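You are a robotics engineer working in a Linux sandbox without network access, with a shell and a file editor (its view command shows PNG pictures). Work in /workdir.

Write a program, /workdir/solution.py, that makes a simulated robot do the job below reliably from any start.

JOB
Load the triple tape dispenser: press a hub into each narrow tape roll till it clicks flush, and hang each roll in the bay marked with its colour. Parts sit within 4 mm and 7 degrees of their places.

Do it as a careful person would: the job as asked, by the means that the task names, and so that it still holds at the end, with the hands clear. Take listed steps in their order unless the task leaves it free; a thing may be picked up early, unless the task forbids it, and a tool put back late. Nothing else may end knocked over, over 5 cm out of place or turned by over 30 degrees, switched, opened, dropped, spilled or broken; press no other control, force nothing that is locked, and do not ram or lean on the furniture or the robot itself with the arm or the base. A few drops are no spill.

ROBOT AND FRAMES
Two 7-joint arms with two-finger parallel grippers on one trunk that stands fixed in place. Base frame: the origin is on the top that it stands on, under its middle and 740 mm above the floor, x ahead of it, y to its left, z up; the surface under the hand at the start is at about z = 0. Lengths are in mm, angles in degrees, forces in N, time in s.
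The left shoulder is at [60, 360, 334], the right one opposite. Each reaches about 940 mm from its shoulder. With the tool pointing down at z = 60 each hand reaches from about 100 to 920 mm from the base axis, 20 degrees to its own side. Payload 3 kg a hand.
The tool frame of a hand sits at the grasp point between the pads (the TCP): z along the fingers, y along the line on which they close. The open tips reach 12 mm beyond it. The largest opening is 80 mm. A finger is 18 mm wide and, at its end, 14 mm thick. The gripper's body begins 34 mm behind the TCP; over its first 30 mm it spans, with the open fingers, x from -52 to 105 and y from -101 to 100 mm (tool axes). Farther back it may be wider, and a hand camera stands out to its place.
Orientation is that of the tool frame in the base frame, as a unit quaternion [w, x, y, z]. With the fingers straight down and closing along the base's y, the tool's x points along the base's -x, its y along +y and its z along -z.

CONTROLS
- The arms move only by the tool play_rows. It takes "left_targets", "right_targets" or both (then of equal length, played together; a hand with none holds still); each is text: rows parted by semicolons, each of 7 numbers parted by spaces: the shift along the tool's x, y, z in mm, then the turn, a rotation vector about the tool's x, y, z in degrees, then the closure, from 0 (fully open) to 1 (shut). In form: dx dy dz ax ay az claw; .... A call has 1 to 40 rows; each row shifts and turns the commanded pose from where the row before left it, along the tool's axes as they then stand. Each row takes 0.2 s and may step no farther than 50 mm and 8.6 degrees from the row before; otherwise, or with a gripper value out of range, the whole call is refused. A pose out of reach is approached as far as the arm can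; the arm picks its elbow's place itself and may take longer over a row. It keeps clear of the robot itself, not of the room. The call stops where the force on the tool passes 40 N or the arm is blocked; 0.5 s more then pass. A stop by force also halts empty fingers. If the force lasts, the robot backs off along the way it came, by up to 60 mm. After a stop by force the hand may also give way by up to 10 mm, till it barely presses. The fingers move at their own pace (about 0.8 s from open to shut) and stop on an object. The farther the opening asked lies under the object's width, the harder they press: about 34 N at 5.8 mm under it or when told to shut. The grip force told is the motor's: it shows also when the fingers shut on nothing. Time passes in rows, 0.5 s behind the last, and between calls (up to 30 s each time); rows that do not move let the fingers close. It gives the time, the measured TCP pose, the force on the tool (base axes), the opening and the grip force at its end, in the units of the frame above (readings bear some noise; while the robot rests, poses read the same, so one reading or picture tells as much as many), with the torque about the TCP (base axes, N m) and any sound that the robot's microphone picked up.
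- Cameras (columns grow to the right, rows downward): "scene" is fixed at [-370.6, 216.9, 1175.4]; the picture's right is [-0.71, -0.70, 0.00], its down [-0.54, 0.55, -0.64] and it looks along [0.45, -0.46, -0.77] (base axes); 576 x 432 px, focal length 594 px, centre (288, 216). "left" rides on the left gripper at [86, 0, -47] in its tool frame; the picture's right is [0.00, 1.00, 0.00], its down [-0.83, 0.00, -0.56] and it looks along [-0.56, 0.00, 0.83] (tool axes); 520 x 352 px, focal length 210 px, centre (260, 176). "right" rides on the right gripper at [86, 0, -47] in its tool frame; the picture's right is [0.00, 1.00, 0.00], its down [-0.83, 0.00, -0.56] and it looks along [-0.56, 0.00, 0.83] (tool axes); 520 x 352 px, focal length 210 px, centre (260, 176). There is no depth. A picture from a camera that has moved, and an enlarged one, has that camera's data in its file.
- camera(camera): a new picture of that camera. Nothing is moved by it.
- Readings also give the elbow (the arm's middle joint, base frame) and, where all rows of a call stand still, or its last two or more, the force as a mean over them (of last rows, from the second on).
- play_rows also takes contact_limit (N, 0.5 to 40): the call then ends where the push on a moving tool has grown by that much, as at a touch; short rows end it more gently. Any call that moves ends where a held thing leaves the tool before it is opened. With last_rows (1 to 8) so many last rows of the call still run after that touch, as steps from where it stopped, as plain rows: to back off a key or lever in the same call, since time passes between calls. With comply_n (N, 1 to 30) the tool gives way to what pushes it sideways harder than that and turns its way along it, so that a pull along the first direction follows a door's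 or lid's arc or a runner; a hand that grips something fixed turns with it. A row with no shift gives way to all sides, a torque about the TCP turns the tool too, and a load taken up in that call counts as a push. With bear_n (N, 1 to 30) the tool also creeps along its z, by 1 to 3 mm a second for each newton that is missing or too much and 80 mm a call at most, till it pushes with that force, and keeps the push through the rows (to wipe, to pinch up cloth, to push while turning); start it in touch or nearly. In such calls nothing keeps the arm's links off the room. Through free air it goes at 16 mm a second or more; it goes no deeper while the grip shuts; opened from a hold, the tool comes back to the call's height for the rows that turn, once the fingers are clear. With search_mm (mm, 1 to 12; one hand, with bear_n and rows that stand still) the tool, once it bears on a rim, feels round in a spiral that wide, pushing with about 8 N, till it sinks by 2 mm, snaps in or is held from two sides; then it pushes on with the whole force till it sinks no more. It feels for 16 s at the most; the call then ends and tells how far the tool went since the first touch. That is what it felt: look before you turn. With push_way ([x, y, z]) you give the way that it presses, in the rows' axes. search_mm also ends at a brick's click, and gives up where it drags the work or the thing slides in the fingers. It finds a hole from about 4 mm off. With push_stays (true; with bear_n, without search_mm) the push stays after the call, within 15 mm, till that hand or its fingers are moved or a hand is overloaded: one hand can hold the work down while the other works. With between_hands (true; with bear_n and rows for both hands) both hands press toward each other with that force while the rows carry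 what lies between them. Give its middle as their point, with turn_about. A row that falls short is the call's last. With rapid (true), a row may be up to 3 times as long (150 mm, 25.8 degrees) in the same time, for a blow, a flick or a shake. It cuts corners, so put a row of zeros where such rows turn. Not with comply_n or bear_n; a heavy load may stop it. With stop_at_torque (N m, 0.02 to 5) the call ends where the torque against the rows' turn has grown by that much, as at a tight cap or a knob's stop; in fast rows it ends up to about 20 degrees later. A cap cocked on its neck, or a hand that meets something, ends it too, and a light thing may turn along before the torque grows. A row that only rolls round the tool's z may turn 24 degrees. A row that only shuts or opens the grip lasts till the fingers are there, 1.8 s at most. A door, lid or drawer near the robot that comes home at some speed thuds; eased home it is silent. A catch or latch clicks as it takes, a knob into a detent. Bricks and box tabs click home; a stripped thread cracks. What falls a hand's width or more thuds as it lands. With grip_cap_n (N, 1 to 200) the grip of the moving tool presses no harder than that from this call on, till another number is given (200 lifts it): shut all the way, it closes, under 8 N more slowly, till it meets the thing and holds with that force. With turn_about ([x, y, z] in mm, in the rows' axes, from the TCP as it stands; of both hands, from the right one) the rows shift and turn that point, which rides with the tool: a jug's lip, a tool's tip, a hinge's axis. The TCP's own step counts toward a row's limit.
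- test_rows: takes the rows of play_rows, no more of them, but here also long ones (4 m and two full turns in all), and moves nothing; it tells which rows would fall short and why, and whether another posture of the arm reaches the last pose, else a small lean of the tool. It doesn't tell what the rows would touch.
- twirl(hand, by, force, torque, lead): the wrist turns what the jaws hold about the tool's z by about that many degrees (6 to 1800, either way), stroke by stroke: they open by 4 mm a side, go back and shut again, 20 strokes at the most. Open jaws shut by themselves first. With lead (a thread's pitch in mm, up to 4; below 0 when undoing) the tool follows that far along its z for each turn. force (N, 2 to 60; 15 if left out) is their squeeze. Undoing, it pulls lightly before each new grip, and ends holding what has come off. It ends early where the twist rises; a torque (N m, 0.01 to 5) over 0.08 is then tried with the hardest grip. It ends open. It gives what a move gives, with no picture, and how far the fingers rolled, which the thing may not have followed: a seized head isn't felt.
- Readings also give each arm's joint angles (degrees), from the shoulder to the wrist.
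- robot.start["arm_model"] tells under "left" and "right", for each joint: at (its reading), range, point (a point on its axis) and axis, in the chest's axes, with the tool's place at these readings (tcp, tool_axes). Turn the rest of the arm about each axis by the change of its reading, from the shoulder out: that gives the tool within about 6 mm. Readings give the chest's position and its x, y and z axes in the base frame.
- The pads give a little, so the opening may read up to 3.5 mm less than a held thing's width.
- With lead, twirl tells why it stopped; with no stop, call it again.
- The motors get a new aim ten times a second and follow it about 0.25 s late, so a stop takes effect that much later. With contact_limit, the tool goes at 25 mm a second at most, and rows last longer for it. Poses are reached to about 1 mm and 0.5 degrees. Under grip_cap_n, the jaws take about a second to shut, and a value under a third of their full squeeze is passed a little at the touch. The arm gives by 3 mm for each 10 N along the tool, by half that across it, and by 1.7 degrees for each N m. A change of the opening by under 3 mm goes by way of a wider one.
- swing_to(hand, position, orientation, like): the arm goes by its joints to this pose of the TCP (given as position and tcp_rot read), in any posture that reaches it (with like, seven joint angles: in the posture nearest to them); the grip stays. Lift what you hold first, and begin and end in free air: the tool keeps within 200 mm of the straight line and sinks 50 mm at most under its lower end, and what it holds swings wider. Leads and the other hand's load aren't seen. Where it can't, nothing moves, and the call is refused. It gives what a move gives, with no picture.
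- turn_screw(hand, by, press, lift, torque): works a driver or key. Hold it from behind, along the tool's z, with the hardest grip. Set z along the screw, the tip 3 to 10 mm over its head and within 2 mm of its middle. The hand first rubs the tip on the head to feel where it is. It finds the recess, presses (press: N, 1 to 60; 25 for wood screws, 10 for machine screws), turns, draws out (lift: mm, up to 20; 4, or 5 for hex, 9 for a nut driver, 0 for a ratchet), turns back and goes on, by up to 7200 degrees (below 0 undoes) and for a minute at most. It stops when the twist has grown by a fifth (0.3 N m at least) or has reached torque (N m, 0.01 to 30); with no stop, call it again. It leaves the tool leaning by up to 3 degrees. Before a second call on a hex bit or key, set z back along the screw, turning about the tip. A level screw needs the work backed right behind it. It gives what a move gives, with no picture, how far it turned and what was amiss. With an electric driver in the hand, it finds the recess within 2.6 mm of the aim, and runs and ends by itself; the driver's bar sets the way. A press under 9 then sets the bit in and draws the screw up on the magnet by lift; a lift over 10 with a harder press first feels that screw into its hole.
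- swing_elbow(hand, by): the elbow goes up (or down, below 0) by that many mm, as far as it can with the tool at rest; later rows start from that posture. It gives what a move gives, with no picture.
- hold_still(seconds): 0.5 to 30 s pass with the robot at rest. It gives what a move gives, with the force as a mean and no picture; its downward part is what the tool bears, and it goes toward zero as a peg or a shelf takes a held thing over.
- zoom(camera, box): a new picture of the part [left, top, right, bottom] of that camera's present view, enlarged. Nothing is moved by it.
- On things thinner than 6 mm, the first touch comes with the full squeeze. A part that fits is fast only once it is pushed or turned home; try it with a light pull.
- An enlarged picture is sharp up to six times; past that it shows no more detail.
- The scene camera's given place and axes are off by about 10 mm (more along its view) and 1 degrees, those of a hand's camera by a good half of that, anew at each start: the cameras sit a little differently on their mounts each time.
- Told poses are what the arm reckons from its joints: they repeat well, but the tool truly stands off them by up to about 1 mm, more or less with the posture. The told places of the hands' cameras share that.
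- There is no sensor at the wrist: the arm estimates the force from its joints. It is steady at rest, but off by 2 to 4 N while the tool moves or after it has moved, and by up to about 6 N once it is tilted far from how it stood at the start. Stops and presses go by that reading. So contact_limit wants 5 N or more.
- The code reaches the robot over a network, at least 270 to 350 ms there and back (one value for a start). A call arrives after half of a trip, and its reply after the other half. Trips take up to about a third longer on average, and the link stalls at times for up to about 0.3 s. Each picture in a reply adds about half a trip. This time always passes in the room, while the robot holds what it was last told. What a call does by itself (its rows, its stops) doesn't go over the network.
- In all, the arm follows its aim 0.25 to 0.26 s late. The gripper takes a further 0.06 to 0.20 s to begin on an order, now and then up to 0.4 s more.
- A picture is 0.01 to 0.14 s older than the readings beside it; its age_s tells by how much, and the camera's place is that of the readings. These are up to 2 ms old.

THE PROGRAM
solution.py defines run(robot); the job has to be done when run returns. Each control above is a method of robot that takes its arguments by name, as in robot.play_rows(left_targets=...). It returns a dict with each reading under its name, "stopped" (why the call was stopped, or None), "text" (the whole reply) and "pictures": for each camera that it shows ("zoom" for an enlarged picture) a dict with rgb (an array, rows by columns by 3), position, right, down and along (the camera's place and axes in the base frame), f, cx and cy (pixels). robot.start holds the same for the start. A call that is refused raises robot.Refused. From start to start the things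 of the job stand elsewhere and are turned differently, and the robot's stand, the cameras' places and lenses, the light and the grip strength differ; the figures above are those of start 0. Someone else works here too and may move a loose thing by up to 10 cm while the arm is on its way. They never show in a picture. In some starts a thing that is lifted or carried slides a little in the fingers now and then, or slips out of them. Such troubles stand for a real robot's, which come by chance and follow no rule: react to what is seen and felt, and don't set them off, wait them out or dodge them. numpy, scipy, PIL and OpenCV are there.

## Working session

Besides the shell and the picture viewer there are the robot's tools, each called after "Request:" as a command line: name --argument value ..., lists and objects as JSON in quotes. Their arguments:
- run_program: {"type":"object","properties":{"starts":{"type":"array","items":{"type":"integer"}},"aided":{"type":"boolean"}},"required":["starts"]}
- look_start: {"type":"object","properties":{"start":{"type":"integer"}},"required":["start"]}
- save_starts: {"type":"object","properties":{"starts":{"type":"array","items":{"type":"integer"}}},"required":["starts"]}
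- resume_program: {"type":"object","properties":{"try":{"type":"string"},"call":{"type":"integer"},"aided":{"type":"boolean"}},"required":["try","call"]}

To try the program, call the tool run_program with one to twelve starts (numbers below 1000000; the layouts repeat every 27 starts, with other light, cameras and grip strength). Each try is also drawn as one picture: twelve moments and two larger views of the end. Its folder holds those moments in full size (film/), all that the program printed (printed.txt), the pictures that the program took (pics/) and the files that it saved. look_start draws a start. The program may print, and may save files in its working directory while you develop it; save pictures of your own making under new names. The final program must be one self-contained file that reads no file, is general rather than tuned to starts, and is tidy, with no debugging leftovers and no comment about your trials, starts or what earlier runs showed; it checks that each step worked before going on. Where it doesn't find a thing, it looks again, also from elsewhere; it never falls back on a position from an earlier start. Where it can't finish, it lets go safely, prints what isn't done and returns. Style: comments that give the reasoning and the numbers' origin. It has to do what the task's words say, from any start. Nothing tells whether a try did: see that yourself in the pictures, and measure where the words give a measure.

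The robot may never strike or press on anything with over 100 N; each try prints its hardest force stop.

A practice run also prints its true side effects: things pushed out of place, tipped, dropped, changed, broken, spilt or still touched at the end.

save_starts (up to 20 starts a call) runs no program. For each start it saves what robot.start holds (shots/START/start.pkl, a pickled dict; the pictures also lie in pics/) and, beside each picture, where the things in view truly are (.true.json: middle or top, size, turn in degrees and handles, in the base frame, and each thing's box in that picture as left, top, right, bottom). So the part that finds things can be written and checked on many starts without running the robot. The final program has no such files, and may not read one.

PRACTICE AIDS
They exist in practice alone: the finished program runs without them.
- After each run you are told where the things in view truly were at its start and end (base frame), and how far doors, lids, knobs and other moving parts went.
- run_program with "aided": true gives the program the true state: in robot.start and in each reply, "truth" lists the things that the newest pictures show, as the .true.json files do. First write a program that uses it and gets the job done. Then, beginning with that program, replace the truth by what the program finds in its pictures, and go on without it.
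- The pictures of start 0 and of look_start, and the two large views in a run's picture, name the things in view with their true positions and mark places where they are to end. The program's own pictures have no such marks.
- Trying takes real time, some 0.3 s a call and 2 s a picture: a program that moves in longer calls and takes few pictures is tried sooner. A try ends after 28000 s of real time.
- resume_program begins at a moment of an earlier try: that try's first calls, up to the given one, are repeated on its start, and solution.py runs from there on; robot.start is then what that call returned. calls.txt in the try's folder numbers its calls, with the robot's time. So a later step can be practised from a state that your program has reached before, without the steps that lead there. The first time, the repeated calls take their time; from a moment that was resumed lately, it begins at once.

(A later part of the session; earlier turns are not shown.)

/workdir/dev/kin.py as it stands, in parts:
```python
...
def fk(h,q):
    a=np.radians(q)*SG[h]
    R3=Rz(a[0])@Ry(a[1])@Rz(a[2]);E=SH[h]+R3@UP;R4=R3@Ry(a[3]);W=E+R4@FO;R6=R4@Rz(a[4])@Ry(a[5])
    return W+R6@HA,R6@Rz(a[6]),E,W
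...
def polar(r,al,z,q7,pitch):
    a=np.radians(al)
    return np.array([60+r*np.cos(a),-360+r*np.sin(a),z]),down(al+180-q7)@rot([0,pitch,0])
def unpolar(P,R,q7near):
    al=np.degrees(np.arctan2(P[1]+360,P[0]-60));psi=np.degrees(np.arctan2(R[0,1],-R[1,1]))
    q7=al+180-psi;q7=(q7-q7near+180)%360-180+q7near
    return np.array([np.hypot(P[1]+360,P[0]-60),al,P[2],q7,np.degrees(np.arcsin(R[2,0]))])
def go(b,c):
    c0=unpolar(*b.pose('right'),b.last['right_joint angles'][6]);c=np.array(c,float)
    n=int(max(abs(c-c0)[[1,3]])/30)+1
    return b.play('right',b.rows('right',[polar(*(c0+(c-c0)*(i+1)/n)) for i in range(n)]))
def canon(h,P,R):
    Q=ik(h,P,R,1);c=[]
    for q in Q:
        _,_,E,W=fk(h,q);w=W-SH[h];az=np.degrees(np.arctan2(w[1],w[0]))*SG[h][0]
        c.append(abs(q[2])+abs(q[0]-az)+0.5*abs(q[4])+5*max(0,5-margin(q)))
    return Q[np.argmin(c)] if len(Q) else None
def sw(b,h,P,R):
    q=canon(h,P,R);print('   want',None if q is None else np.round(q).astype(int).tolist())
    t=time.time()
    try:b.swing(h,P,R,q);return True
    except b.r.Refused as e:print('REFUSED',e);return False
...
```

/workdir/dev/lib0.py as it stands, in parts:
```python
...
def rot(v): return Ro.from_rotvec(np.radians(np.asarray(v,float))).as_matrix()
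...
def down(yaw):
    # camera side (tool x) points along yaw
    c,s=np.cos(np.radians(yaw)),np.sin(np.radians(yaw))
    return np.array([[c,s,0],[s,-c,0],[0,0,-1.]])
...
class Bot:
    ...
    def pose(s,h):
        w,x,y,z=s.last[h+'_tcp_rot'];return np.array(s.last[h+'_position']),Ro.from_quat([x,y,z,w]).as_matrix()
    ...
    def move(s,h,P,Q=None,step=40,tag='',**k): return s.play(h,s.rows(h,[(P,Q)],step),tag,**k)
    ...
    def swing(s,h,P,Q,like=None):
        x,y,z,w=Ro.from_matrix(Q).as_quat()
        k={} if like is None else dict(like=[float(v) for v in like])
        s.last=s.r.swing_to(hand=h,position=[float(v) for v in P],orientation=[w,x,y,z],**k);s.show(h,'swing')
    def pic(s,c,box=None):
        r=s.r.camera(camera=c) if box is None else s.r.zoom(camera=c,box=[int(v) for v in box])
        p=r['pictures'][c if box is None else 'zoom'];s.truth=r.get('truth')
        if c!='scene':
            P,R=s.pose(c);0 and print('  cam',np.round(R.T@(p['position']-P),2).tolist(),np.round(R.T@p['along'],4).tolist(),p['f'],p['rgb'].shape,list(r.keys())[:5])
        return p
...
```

View /workdir/dev/a.png

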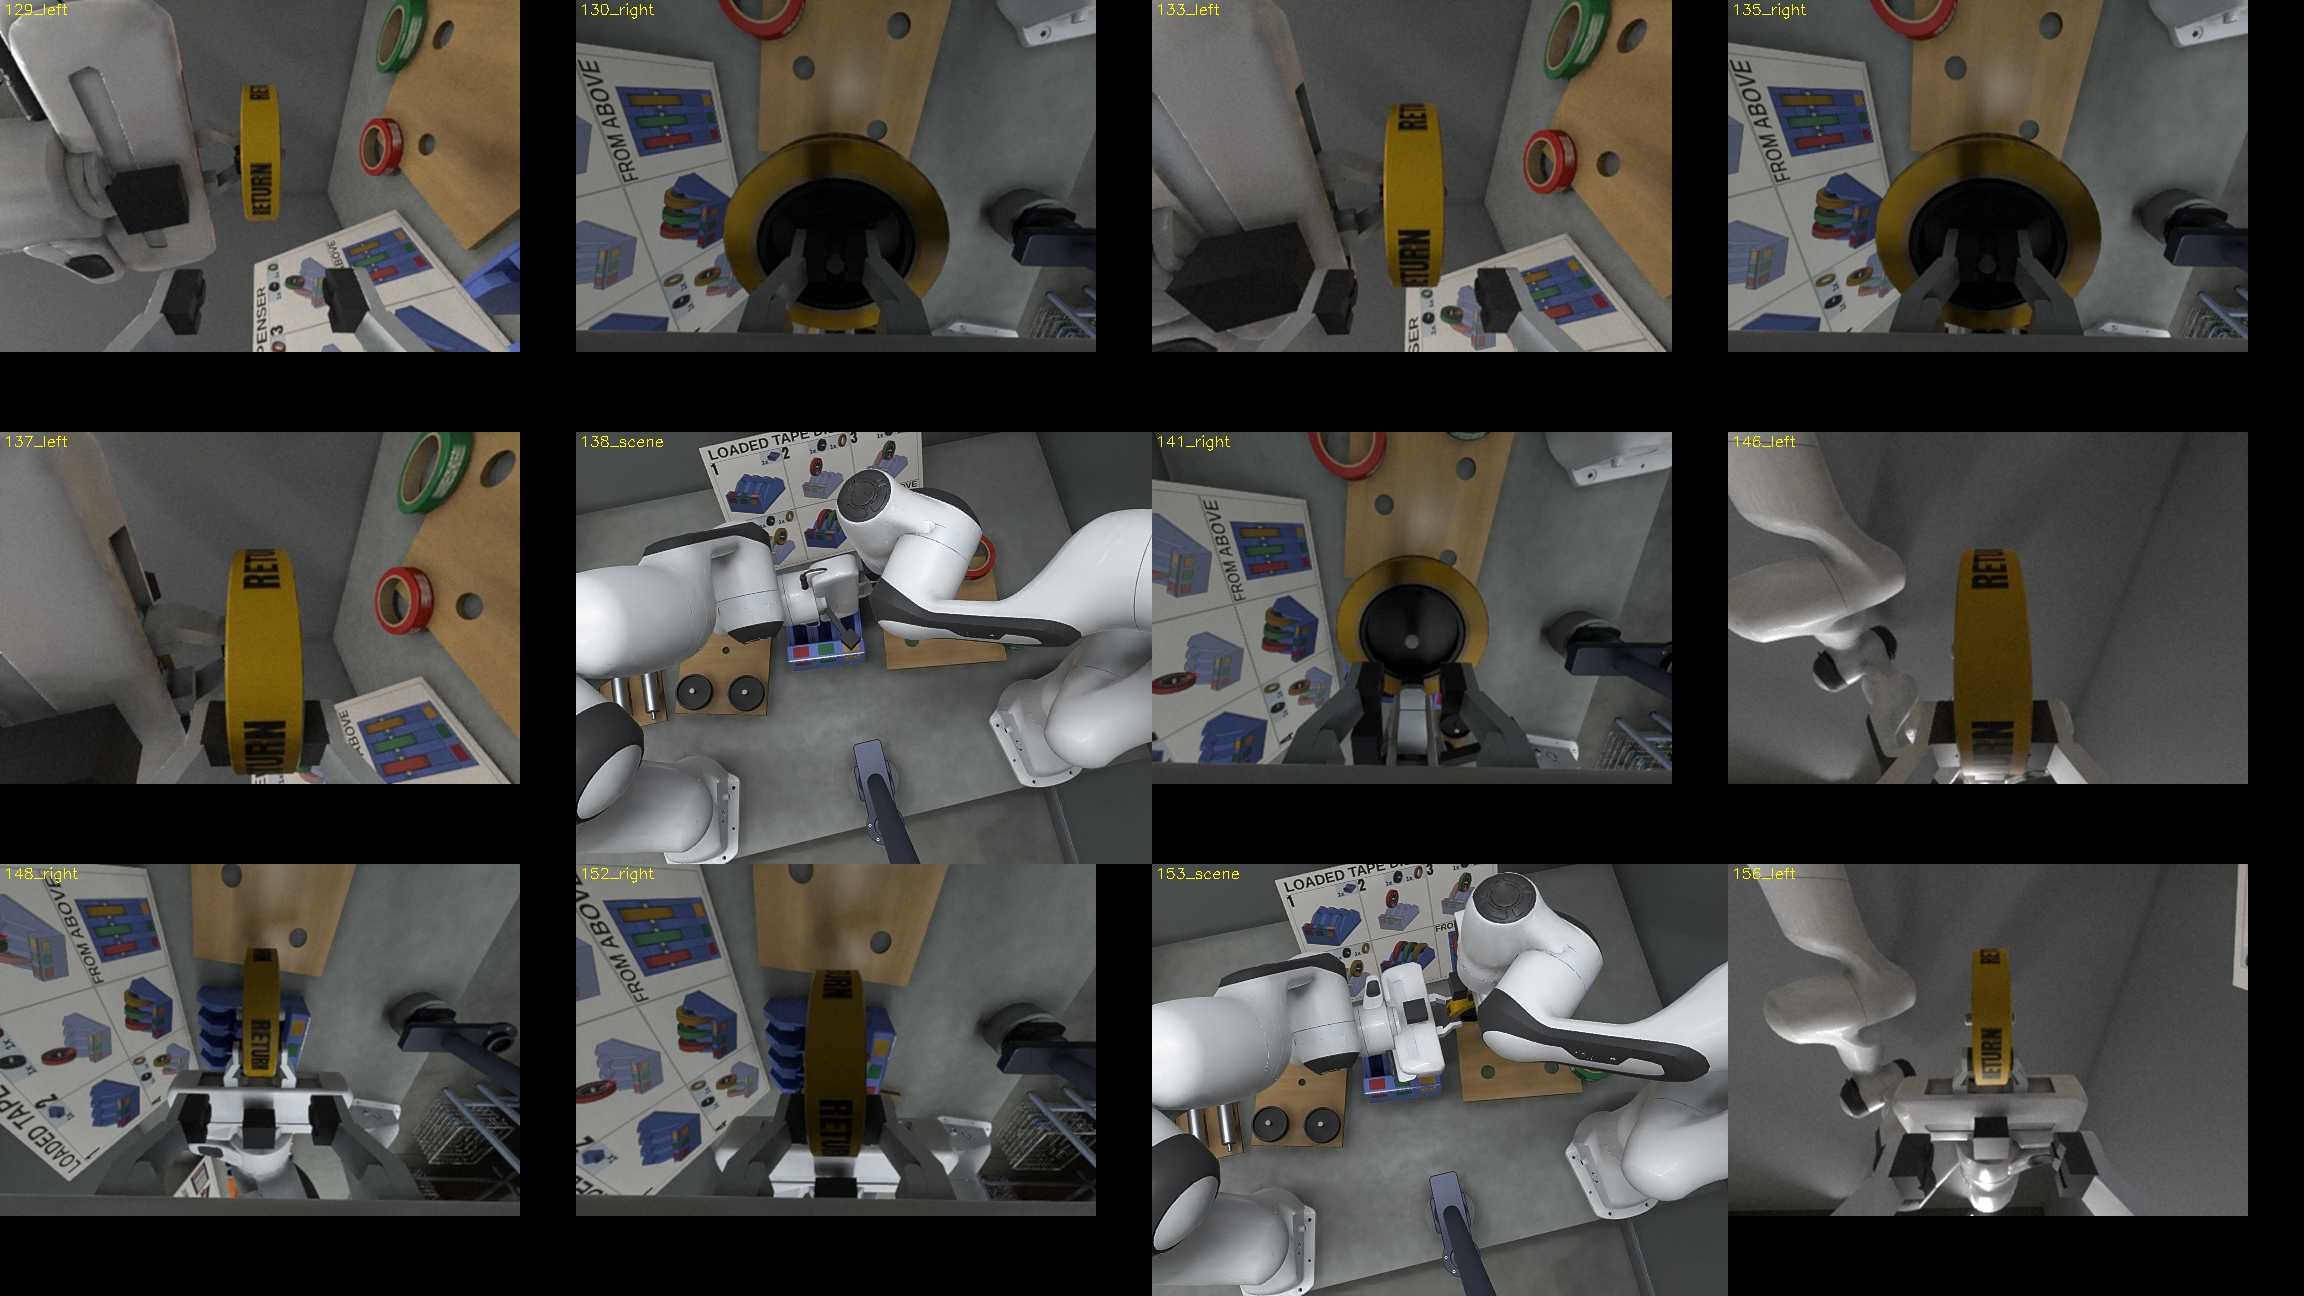

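```bash
cd /workdir; cat dev/lib0.py dev/kin.py > solution.py; cat >> solution.py <<'E'
import builtins
def print(*a):
    with open('log.txt','a') as f: builtins.print(*a,file=f)
def trav(b,c):
    r=go(b,c);P,R=polar(*c);q=canon('right',P,R)
    if q is not None and abs(q-r['right_joint angles']).max()>14: sw(b,'right',P,R)
def over(x,y,z,q7,pit,rmin=330):
    return (max(rmin,np.hypot(x-60,y+360)),np.degrees(np.arctan2(y+360,x-60)),z,q7,pit)
def run(robot):
    b=Bot(robot);h='right';l='left';log=[];seen=[]
    for a in(l,h):
        P,R=b.pose(a);b.move(a,[P[0],P[1],max(P[2],340)])
    b.move(l,[380,250,560],down(180))
    q=[35,-45,0,100,0,60,0];P,R,_,_=fk(l,q);b.swing(l,P,R,q)
    def look(c,tag):
        trav(b,c);p=b.pic(h)
        log.append(dict(pic=p,pose=b.pose(h),q=b.last['right_joint angles'],truth=b.truth,tag=tag,cmd=polar(*c)))
        for t in b.truth:
            if not any(s['name']==t['name'] and np.linalg.norm(np.subtract(s['centre'],t['centre']))<20 for s in seen):seen.append(t)
    look((420,50,320,0,30),'s');look((380,8,320,0,30),'s')
    D=[t for t in seen if 'disp' in t['name']][0]['centre']
    look(over(340,D[1]-270,320,0,30,370) if D[1]<-130 else over(350,D[1]+130,320,-30,15),'s')
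    look(over(D[0]+50,D[1]-100,260,-170,0,380),'c')
    look(over(D[0],D[1]-150,200,-90,0),'c')
    look(over(D[0],D[1]-50,200,85,0),'c')
    look(over(D[0],D[1],190,0,20,300),'c')
    for t in sorted(list(seen),key=lambda t:t['centre'][1]):
        if t['name']=='tape hub' or 'narrow' in t['name']:
            P=np.array(t['centre'])+[0,0,15];r,al=over(*P,0,0,0)[:2]
            pit,q7=(30,0) if r<240 else (15,0) if r<340 else (0,0)
            if np.hypot(P[0]-60,P[1]-360)<240:pit=-15;q7=al+180-np.degrees(np.arctan2(P[1]-360,P[0]-60))-360
            R=down(al+180-q7)@rot([0,pit,0]);c=unpolar(P-135*R[:,2],R,q7)
            c0=c.copy();c0[0]=np.clip(c[0],340,540);c0[2]=200;trav(b,c0)
            look(c,t['name']+str(t['centre']));go(b,c0)
    pickle.dump(log,open('log.pkl','wb'))
E
```

```text
(no output)
```

Request:
run_program --starts '[0,1,2,3,7,9,13,14,17,18,19,21]' --aided true

```text
start 0: the program ran to its end; ended at 99 s after 52 calls; force stops 0; side effects: none; picture: runs/012_start0/film.png
truly, at the start (base frame, mm): triple tape dispenser middle [322.0, -369.0, 46.0], turned -93.0 degrees; narrow red tape roll middle [341.0, -743.0, 24.0], turned -157.0 degrees; narrow green tape roll middle [108.0, -695.0, 21.0], turned 140.0 degrees; narrow yellow tape roll middle [132.0, -533.0, 20.0], turned 171.0 degrees; tape hub middle [454.0, -171.0, 21.0], turned -79.0 degrees; tape hub middle [129.0, -137.0, 21.0], turned 93.0 degrees; tape hub middle [253.0, -214.0, 24.0], turned 90.0 degrees; tape loading leaflet middle [614.0, -370.0, 133.0], turned -90.0 degrees; steel roller middle [300.0, 13.0, 23.0], turned 90.0 degrees; steel roller middle [300.0, 75.0, 23.0], turned 90.0 degrees; hub board middle [300.0, -160.0, 6.0], turned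 -90.0 degrees; roller board middle [300.0, 75.0, 7.0], turned -90.0 degrees; rubber roller middle [300.0, 137.0, 23.0], turned 90.0 degrees; thumb nut middle [450.0, 245.0, 8.0], turned 90.0 degrees; tape roll board middle [264.0, -643.0, 6.0], turned -104.0 degrees
truly, at the end (base frame, mm): triple tape dispenser middle [322.0, -369.0, 46.0], turned -93.0 degrees; narrow green tape roll middle [108.0, -695.0, 21.0], turned 140.0 degrees; tape hub middle [454.0, -171.0, 21.0], turned -79.0 degrees; tape hub middle [129.0, -137.0, 21.0], turned 93.0 degrees; tape hub middle [253.0, -214.0, 24.0], turned 90.0 degrees; steel roller middle [300.0, 13.0, 23.0], turned 90.0 degrees; steel roller middle [300.0, 75.0, 23.0], turned 90.0 degrees; roller board middle [300.0, 75.0, 7.0], turned -90.0 degrees; hub board middle [300.0, -160.0, 6.0], turned -90.0 degrees; rubber roller middle [300.0, 137.0, 23.0], turned 90.0 degrees; thumb nut middle [450.0, 245.0, 8.0], turned 90.0 degrees

start 1: the program ran to its end; ended at 81 s after 47 calls; force stops 0; side effects: none; picture: runs/012_start1/film.png
truly, at the start (base frame, mm): triple tape dispenser middle [266.0, -153.0, 46.0], turned -87.0 degrees; narrow red tape roll middle [373.0, -588.0, 24.0], turned -133.0 degrees; narrow green tape roll middle [196.0, -554.0, 21.0], turned -52.0 degrees; narrow yellow tape roll middle [262.0, -374.0, 24.0], turned -173.0 degrees; tape hub middle [194.0, 107.0, 24.0], turned 95.0 degrees; tape hub middle [293.0, 62.0, 24.0], turned 95.0 degrees; tape hub middle [205.0, 0.0, 24.0], turned 95.0 degrees; tape loading leaflet middle [591.0, -70.0, 133.0], turned -85.0 degrees; tape roll board middle [341.0, -462.0, 6.0], turned -93.0 degrees
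truly, at the end (base frame, mm): triple tape dispenser middle [266.0, -153.0, 46.0], turned -87.0 degrees; tape hub middle [194.0, 107.0, 24.0], turned 95.0 degrees; tape hub middle [293.0, 62.0, 24.0], turned 95.0 degrees; tape hub middle [205.0, 0.0, 24.0], turned 95.0 degrees; hub board middle [246.0, 58.0, 6.0], turned -85.0 degrees; steel roller middle [300.0, 213.0, 23.0], turned 90.0 degrees; steel roller middle [300.0, 275.0, 23.0], turned 90.0 degrees; roller board middle [300.0, 275.0, 7.0], turned -90.0 degrees; rubber roller middle [300.0, 337.0, 23.0], turned 90.0 degrees; tape loading leaflet middle [591.0, -70.0, 133.0], turned -85.0 degrees

start 2: the program ran to its end; ended at 91 s after 49 calls; force stops 0; side effects: none; picture: runs/012_start2/film.png
truly, at the start (base frame, mm): triple tape dispenser middle [268.0, 19.0, 46.0], turned -87.0 degrees; narrow red tape roll middle [465.0, -282.0, 24.0], turned 6.0 degrees; narrow green tape roll middle [330.0, -408.0, 20.0], turned -56.0 degrees; narrow yellow tape roll middle [288.0, -182.0, 24.0], turned -162.0 degrees; tape hub middle [257.0, 318.0, 24.0], turned 78.0 degrees; tape hub middle [337.0, 245.0, 24.0], turned 78.0 degrees; tape hub middle [234.0, 212.0, 24.0], turned 78.0 degrees; tape loading leaflet middle [614.0, 30.0, 133.0], turned -90.0 degrees; steel roller middle [300.0, 413.0, 23.0], turned 90.0 degrees; tape roll board middle [357.0, -243.0, 6.0], turned -82.0 degrees; hub board middle [292.0, 255.0, 6.0], turned -102.0 degrees; steel roller middle [300.0, 475.0, 23.0], turned 90.0 degrees; roller board middle [300.0, 475.0, 7.0], turned -90.0 degrees; rubber roller middle [300.0, 537.0, 23.0], turned 90.0 degrees
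truly, at the end (base frame, mm): triple tape dispenser middle [268.0, 19.0, 46.0], turned -87.0 degrees; narrow red tape roll middle [465.0, -282.0, 24.0], turned 6.0 degrees; tape hub middle [257.0, 318.0, 24.0], turned 78.0 degrees; tape hub middle [337.0, 245.0, 24.0], turned 78.0 degrees; tape hub middle [234.0, 212.0, 24.0], turned 78.0 degrees; hub board middle [292.0, 255.0, 6.0], turned -102.0 degrees; steel roller middle [300.0, 413.0, 23.0], turned 90.0 degrees; steel roller middle [300.0, 475.0, 23.0], turned 90.0 degrees; roller board middle [300.0, 475.0, 7.0], turned -90.0 degrees; tape loading leaflet middle [614.0, 30.0, 133.0], turned -90.0 degrees; rubber roller middle [300.0, 537.0, 23.0], turned 90.0 degrees

start 3: the program ran to its end; ended at 88 s after 49 calls; force stops 0; side effects: none; picture: runs/012_start3/film.png
truly, at the start (base frame, mm): triple tape dispenser middle [197.0, 30.0, 46.0], turned 96.0 degrees; narrow red tape roll middle [357.0, -179.0, 24.0], turned -110.0 degrees; narrow green tape roll middle [289.0, -386.0, 22.0], turned -101.0 degrees; narrow yellow tape roll middle [144.0, -208.0, 20.0], turned 151.0 degrees; tape hub middle [151.0, 250.0, 21.0], turned 176.0 degrees; tape hub middle [351.0, 267.0, 24.0], turned 87.0 degrees; tape hub middle [255.0, 217.0, 24.0], turned 87.0 degrees; tape loading leaflet middle [563.0, 107.0, 133.0], turned -90.0 degrees; hub board middle [304.0, 269.0, 6.0], turned -93.0 degrees; steel roller middle [300.0, 413.0, 23.0], turned 90.0 degrees; steel roller middle [300.0, 475.0, 23.0], turned 90.0 degrees; roller board middle [300.0, 475.0, 7.0], turned -90.0 degrees
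truly, at the end (base frame, mm): triple tape dispenser middle [197.0, 30.0, 46.0], turned 96.0 degrees; narrow red tape roll middle [357.0, -179.0, 24.0], turned -110.0 degrees; narrow yellow tape roll middle [144.0, -208.0, 20.0], turned 151.0 degrees; tape hub middle [151.0, 250.0, 21.0], turned 176.0 degrees; tape hub middle [351.0, 267.0, 24.0], turned 87.0 degrees; tape hub middle [255.0, 217.0, 24.0], turned 87.0 degrees; hub board middle [304.0, 269.0, 6.0], turned -93.0 degrees; tape loading leaflet middle [563.0, 107.0, 133.0], turned -90.0 degrees; steel roller middle [300.0, 413.0, 23.0], turned 90.0 degrees; steel roller middle [300.0, 475.0, 23.0], turned 90.0 degrees; roller board middle [300.0, 475.0, 7.0], turned -90.0 degrees; tape roll board middle [294.0, -245.0, 6.0], turned -87.0 degrees; rubber roller middle [300.0, 537.0, 23.0], turned 90.0 degrees

start 7: the program ran to its end; ended at 97 s after 51 calls; force stops 0; side effects: none; picture: runs/012_start7/film.png
truly, at the start (base frame, mm): triple tape dispenser middle [282.0, -351.0, 46.0], turned -90.0 degrees; narrow red tape roll middle [331.0, -535.0, 24.0], turned -104.0 degrees; narrow green tape roll middle [169.0, -732.0, 21.0], turned -91.0 degrees; narrow yellow tape roll middle [124.0, -535.0, 21.0], turned 56.0 degrees; tape hub middle [267.0, -95.0, 24.0], turned 90.0 degrees; tape hub middle [461.0, -258.0, 21.0], turned 179.0 degrees; tape hub middle [267.0, -203.0, 24.0], turned 90.0 degrees; steel roller middle [300.0, 13.0, 23.0], turned 90.0 degrees; hub board middle [314.0, -149.0, 6.0], turned -90.0 degrees; tape loading leaflet middle [615.0, -397.0, 133.0], turned -91.0 degrees; steel roller middle [300.0, 75.0, 23.0], turned 90.0 degrees; tape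 roll board middle [264.0, -598.0, 6.0], turned -89.0 degrees; roller board middle [300.0, 75.0, 7.0], turned -90.0 degrees; rubber roller middle [300.0, 137.0, 23.0], turned 90.0 degrees; thumb nut middle [450.0, 245.0, 8.0], turned 90.0 degrees
truly, at the end (base frame, mm): triple tape dispenser middle [282.0, -351.0, 46.0], turned -90.0 degrees; narrow red tape roll middle [331.0, -535.0, 24.0], turned -104.0 degrees; narrow green tape roll middle [169.0, -732.0, 21.0], turned -91.0 degrees; narrow yellow tape roll middle [124.0, -535.0, 21.0], turned 56.0 degrees; tape hub middle [267.0, -95.0, 24.0], turned 90.0 degrees; tape hub middle [461.0, -258.0, 21.0], turned 179.0 degrees; tape hub middle [267.0, -203.0, 24.0], turned 90.0 degrees; steel roller middle [300.0, 13.0, 23.0], turned 90.0 degrees; hub board middle [314.0, -149.0, 6.0], turned -90.0 degrees; steel roller middle [300.0, 75.0, 23.0], turned 90.0 degrees; roller board middle [300.0, 75.0, 7.0], turned -90.0 degrees; rubber roller middle [300.0, 137.0, 23.0], turned 90.0 degrees; thumb nut middle [450.0, 245.0, 8.0], turned 90.0 degrees

start 9: the program ran to its end; ended at 92 s after 50 calls; force stops 0; side effects: none; picture: runs/012_start9/film.png
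truly, at the start (base frame, mm): triple tape dispenser middle [310.0, -329.0, 46.0], turned -90.0 degrees; narrow red tape roll middle [291.0, -540.0, 24.0], turned 62.0 degrees; narrow green tape roll middle [178.0, -728.0, 22.0], turned -175.0 degrees; narrow yellow tape roll middle [95.0, -600.0, 24.0], turned 98.0 degrees; tape hub middle [173.0, -31.0, 24.0], turned 84.0 degrees; tape hub middle [261.0, -94.0, 24.0], turned 84.0 degrees; tape hub middle [162.0, -138.0, 24.0], turned 84.0 degrees; tape loading leaflet middle [545.0, -254.0, 133.0], turned -90.0 degrees; tape roll board middle [197.0, -587.0, 6.0], turned -88.0 degrees; steel roller middle [250.0, 63.0, 23.0], turned 90.0 degrees; hub board middle [214.0, -89.0, 6.0], turned -96.0 degrees
truly, at the end (base frame, mm): triple tape dispenser middle [310.0, -329.0, 46.0], turned -90.0 degrees; narrow red tape roll middle [291.0, -540.0, 24.0], turned 62.0 degrees; narrow green tape roll middle [178.0, -728.0, 22.0], turned -175.0 degrees; narrow yellow tape roll middle [95.0, -600.0, 24.0], turned 98.0 degrees; tape hub middle [173.0, -31.0, 24.0], turned 84.0 degrees; tape hub middle [261.0, -94.0, 24.0], turned 84.0 degrees; tape hub middle [162.0, -138.0, 24.0], turned 84.0 degrees; hub board middle [214.0, -89.0, 6.0], turned -96.0 degrees; steel roller middle [250.0, 63.0, 23.0], turned 90.0 degrees; steel roller middle [250.0, 125.0, 23.0], turned 90.0 degrees; roller board middle [250.0, 125.0, 7.0], turned -90.0 degrees; rubber roller middle [250.0, 187.0, 23.0], turned 90.0 degrees; thumb nut middle [400.0, 295.0, 8.0], turned 90.0 degrees; tape loading leaflet middle [545.0, -254.0, 133.0], turned -90.0 degrees

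start 13: the program ran to its end; ended at 85 s after 48 calls; force stops 0; side effects: none; picture: runs/012_start13/film.png
truly, at the start (base frame, mm): triple tape dispenser middle [288.0, -188.0, 46.0], turned -91.0 degrees; narrow red tape roll middle [425.0, -544.0, 24.0], turned 94.0 degrees; narrow green tape roll middle [246.0, -587.0, 22.0], turned 80.0 degrees; narrow yellow tape roll middle [240.0, -428.0, 24.0], turned -89.0 degrees; tape hub middle [265.0, 82.0, 24.0], turned 93.0 degrees; tape hub middle [96.0, -170.0, 21.0], turned 97.0 degrees; tape hub middle [270.0, -25.0, 24.0], turned 93.0 degrees; tape loading leaflet middle [599.0, -174.0, 133.0], turned -93.0 degrees; tape roll board middle [325.0, -456.0, 6.0], turned -98.0 degrees; hub board middle [314.0, 31.0, 6.0], turned -87.0 degrees
truly, at the end (base frame, mm): narrow red tape roll middle [425.0, -544.0, 24.0], turned 94.0 degrees; tape hub middle [265.0, 82.0, 24.0], turned 93.0 degrees; tape hub middle [96.0, -170.0, 21.0], turned 97.0 degrees; tape hub middle [270.0, -25.0, 24.0], turned 93.0 degrees; hub board middle [314.0, 31.0, 6.0], turned -87.0 degrees; steel roller middle [300.0, 213.0, 23.0], turned 90.0 degrees; steel roller middle [300.0, 275.0, 23.0], turned 90.0 degrees; roller board middle [300.0, 275.0, 7.0], turned -90.0 degrees; rubber roller middle [300.0, 337.0, 23.0], turned 90.0 degrees; tape loading leaflet middle [599.0, -174.0, 133.0], turned -93.0 degrees

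start 14: the program ran to its end; ended at 85 s after 51 calls; force stops 0; side effects: none; picture: runs/012_start14/film.png
truly, at the start (base frame, mm): triple tape dispenser middle [304.0, -56.0, 46.0], turned -93.0 degrees; narrow red tape roll middle [372.0, -223.0, 24.0], turned 101.0 degrees; narrow green tape roll middle [258.0, -390.0, 24.0], turned -142.0 degrees; narrow yellow tape roll middle [219.0, -232.0, 21.0], turned -91.0 degrees; tape hub middle [202.0, 208.0, 24.0], turned 92.0 degrees; tape hub middle [298.0, 157.0, 24.0], turned 92.0 degrees; tape hub middle [206.0, 100.0, 24.0], turned 92.0 degrees; tape loading leaflet middle [614.0, -70.0, 133.0], turned -90.0 degrees; tape roll board middle [364.0, -316.0, 6.0], turned -85.0 degrees
truly, at the end (base frame, mm): triple tape dispenser middle [304.0, -56.0, 46.0], turned -93.0 degrees; narrow yellow tape roll middle [219.0, -232.0, 21.0], turned -91.0 degrees; tape hub middle [202.0, 208.0, 24.0], turned 92.0 degrees; tape hub middle [298.0, 157.0, 24.0], turned 92.0 degrees; tape hub middle [206.0, 100.0, 24.0], turned 92.0 degrees; hub board middle [251.0, 155.0, 6.0], turned -88.0 degrees; steel roller middle [300.0, 313.0, 23.0], turned 90.0 degrees; steel roller middle [300.0, 375.0, 23.0], turned 90.0 degrees; roller board middle [300.0, 375.0, 7.0], turned -90.0 degrees; rubber roller middle [300.0, 437.0, 23.0], turned 90.0 degrees

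start 17: the program ran to its end; ended at 96 s after 51 calls; force stops 0; side effects: none; picture: runs/012_start17/film.png
truly, at the start (base frame, mm): triple tape dispenser middle [333.0, -275.0, 46.0], turned -88.0 degrees; narrow red tape roll middle [366.0, -448.0, 24.0], turned 92.0 degrees; narrow green tape roll middle [224.0, -695.0, 19.0], turned -49.0 degrees; narrow yellow tape roll middle [136.0, -540.0, 19.0], turned -166.0 degrees; tape hub middle [341.0, 6.0, 24.0], turned 75.0 degrees; tape hub middle [419.0, -70.0, 24.0], turned 75.0 degrees; tape hub middle [71.0, -174.0, 21.0], turned 60.0 degrees; tape loading leaflet middle [612.0, -234.0, 133.0], turned -89.0 degrees; hub board middle [373.0, -58.0, 6.0], turned -105.0 degrees; steel roller middle [300.0, 113.0, 23.0], turned 90.0 degrees; steel roller middle [300.0, 175.0, 23.0], turned 90.0 degrees; roller board middle [300.0, 175.0, 7.0], turned -90.0 degrees
truly, at the end (base frame, mm): triple tape dispenser middle [333.0, -275.0, 46.0], turned -88.0 degrees; narrow green tape roll middle [224.0, -695.0, 19.0], turned -49.0 degrees; narrow yellow tape roll middle [136.0, -540.0, 19.0], turned -166.0 degrees; tape hub middle [341.0, 6.0, 24.0], turned 75.0 degrees; tape hub middle [419.0, -70.0, 24.0], turned 75.0 degrees; tape hub middle [71.0, -174.0, 21.0], turned 60.0 degrees; hub board middle [373.0, -58.0, 6.0], turned -105.0 degrees; steel roller middle [300.0, 113.0, 23.0], turned 90.0 degrees; steel roller middle [300.0, 175.0, 23.0], turned 90.0 degrees; roller board middle [300.0, 175.0, 7.0], turned -90.0 degrees; rubber roller middle [300.0, 237.0, 23.0], turned 90.0 degrees; tape loading leaflet middle [612.0, -234.0, 133.0], turned -89.0 degrees; thumb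 nut middle [450.0, 345.0, 8.0], turned 90.0 degrees

start 18: the program ran to its end; ended at 82 s after 48 calls; force stops 0; side effects: none; picture: runs/012_start18/film.png
truly, at the start (base frame, mm): triple tape dispenser middle [208.0, 34.0, 46.0], turned 94.0 degrees; narrow red tape roll middle [384.0, -231.0, 24.0], turned 84.0 degrees; narrow green tape roll middle [350.0, -405.0, 22.0], turned 5.0 degrees; narrow yellow tape roll middle [205.0, -195.0, 23.0], turned 47.0 degrees; tape hub middle [201.0, 313.0, 24.0], turned 98.0 degrees; tape hub middle [419.0, 70.0, 21.0], turned 70.0 degrees; tape hub middle [216.0, 206.0, 24.0], turned 98.0 degrees; tape loading leaflet middle [615.0, 28.0, 133.0], turned -90.0 degrees; hub board middle [255.0, 266.0, 6.0], turned -82.0 degrees; steel roller middle [300.0, 413.0, 23.0], turned 90.0 degrees; tape roll board middle [327.0, -263.0, 6.0], turned -95.0 degrees; steel roller middle [300.0, 475.0, 23.0], turned 90.0 degrees; roller board middle [300.0, 475.0, 7.0], turned -90.0 degrees
truly, at the end (base frame, mm): triple tape dispenser middle [208.0, 34.0, 46.0], turned 94.0 degrees; narrow green tape roll middle [350.0, -405.0, 22.0], turned 5.0 degrees; narrow yellow tape roll middle [205.0, -195.0, 23.0], turned 47.0 degrees; tape hub middle [201.0, 313.0, 24.0], turned 98.0 degrees; tape hub middle [419.0, 70.0, 21.0], turned 70.0 degrees; tape hub middle [216.0, 206.0, 24.0], turned 98.0 degrees; hub board middle [255.0, 266.0, 6.0], turned -82.0 degrees; steel roller middle [300.0, 413.0, 23.0], turned 90.0 degrees; steel roller middle [300.0, 475.0, 23.0], turned 90.0 degrees; roller board middle [300.0, 475.0, 7.0], turned -90.0 degrees; rubber roller middle [300.0, 537.0, 23.0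], turned 90.0 degrees; tape loading leaflet middle [615.0, 28.0, 133.0], turned -90.0 degrees

start 19: the program ran to its end; ended at 83 s after 48 calls; force stops 0; side effects: none; picture: runs/012_start19/film.png
truly, at the start (base frame, mm): triple tape dispenser middle [346.0, 78.0, 46.0], turned 89.0 degrees; narrow red tape roll middle [431.0, -202.0, 24.0], turned -5.0 degrees; narrow green tape roll middle [184.0, -243.0, 21.0], turned 43.0 degrees; narrow yellow tape roll middle [271.0, -87.0, 24.0], turned -171.0 degrees; tape hub middle [288.0, 332.0, 24.0], turned 95.0 degrees; tape hub middle [387.0, 287.0, 24.0], turned 95.0 degrees; tape hub middle [298.0, 225.0, 24.0], turned 95.0 degrees; tape loading leaflet middle [610.0, 94.0, 133.0], turned -94.0 degrees; steel roller middle [300.0, 463.0, 23.0], turned 90.0 degrees; steel roller middle [300.0, 525.0, 23.0], turned 90.0 degrees; hub board middle [340.0, 283.0, 6.0], turned -85.0 degrees; roller board middle [300.0, 525.0, 7.0], turned -90.0 degrees; rubber roller middle [300.0, 587.0, 23.0], turned 90.0 degrees; thumb nut middle [450.0, 695.0, 8.0], turned 90.0 degrees; tape roll board middle [331.0, -158.0, 6.0], turned -91.0 degrees
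truly, at the end (base frame, mm): triple tape dispenser middle [346.0, 78.0, 46.0], turned 89.0 degrees; narrow red tape roll middle [431.0, -202.0, 24.0], turned -5.0 degrees; narrow green tape roll middle [184.0, -243.0, 21.0], turned 43.0 degrees; narrow yellow tape roll middle [271.0, -87.0, 24.0], turned -171.0 degrees; tape hub middle [288.0, 332.0, 24.0], turned 95.0 degrees; tape hub middle [298.0, 225.0, 24.0], turned 95.0 degrees; hub board middle [340.0, 283.0, 6.0], turned -85.0 degrees; steel roller middle [300.0, 463.0, 23.0], turned 90.0 degrees; tape roll board middle [331.0, -158.0, 6.0], turned -91.0 degrees; tape loading leaflet middle [610.0, 94.0, 133.0], turned -94.0 degrees; steel roller middle [300.0, 525.0, 23.0], turned 90.0 degrees; roller board middle [300.0, 525.0, 7.0], turned -90.0 degrees

start 21: the program ran to its end; ended at 96 s after 50 calls; force stops 0; side effects: none; picture: runs/012_start21/film.png
truly, at the start (base frame, mm): triple tape dispenser middle [312.0, -431.0, 46.0], turned 88.0 degrees; narrow red tape roll middle [331.0, -795.0, 24.0], turned -17.0 degrees; narrow green tape roll middle [149.0, -759.0, 24.0], turned -13.0 degrees; narrow yellow tape roll middle [114.0, -565.0, 19.0], turned 168.0 degrees; tape hub middle [145.0, -130.0, 21.0], turned -109.0 degrees; tape hub middle [368.0, -228.0, 24.0], turned 77.0 degrees; tape hub middle [264.0, -259.0, 24.0], turned 77.0 degrees; tape roll board middle [252.0, -687.0, 6.0], turned -105.0 degrees; hub board middle [322.0, -217.0, 6.0], turned -103.0 degrees; steel roller middle [250.0, -37.0, 23.0], turned 90.0 degrees; steel roller middle [250.0, 25.0, 23.0], turned 90.0 degrees; thumb nut middle [400.0, 195.0, 8.0], turned 90.0 degrees
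truly, at the end (base frame, mm): triple tape dispenser middle [312.0, -431.0, 46.0], turned 88.0 degrees; narrow green tape roll middle [149.0, -759.0, 24.0], turned -13.0 degrees; narrow yellow tape roll middle [114.0, -565.0, 19.0], turned 168.0 degrees; tape hub middle [145.0, -130.0, 21.0], turned -109.0 degrees; tape hub middle [368.0, -228.0, 24.0], turned 77.0 degrees; tape hub middle [264.0, -259.0, 24.0], turned 77.0 degrees; steel roller middle [250.0, -37.0, 23.0], turned 90.0 degrees; steel roller middle [250.0, 25.0, 23.0], turned 90.0 degrees; roller board middle [250.0, 25.0, 7.0], turned -90.0 degrees; rubber roller middle [250.0, 87.0, 23.0], turned 90.0 degrees; hub board middle [322.0, -217.0, 6.0], turned -103.0 degrees; thumb nut middle [400.0, 195.0, 8.0], turned 90.0 degrees; thumb nut middle [400.0, 270.0, 8.0], turned 90.0 degrees
```

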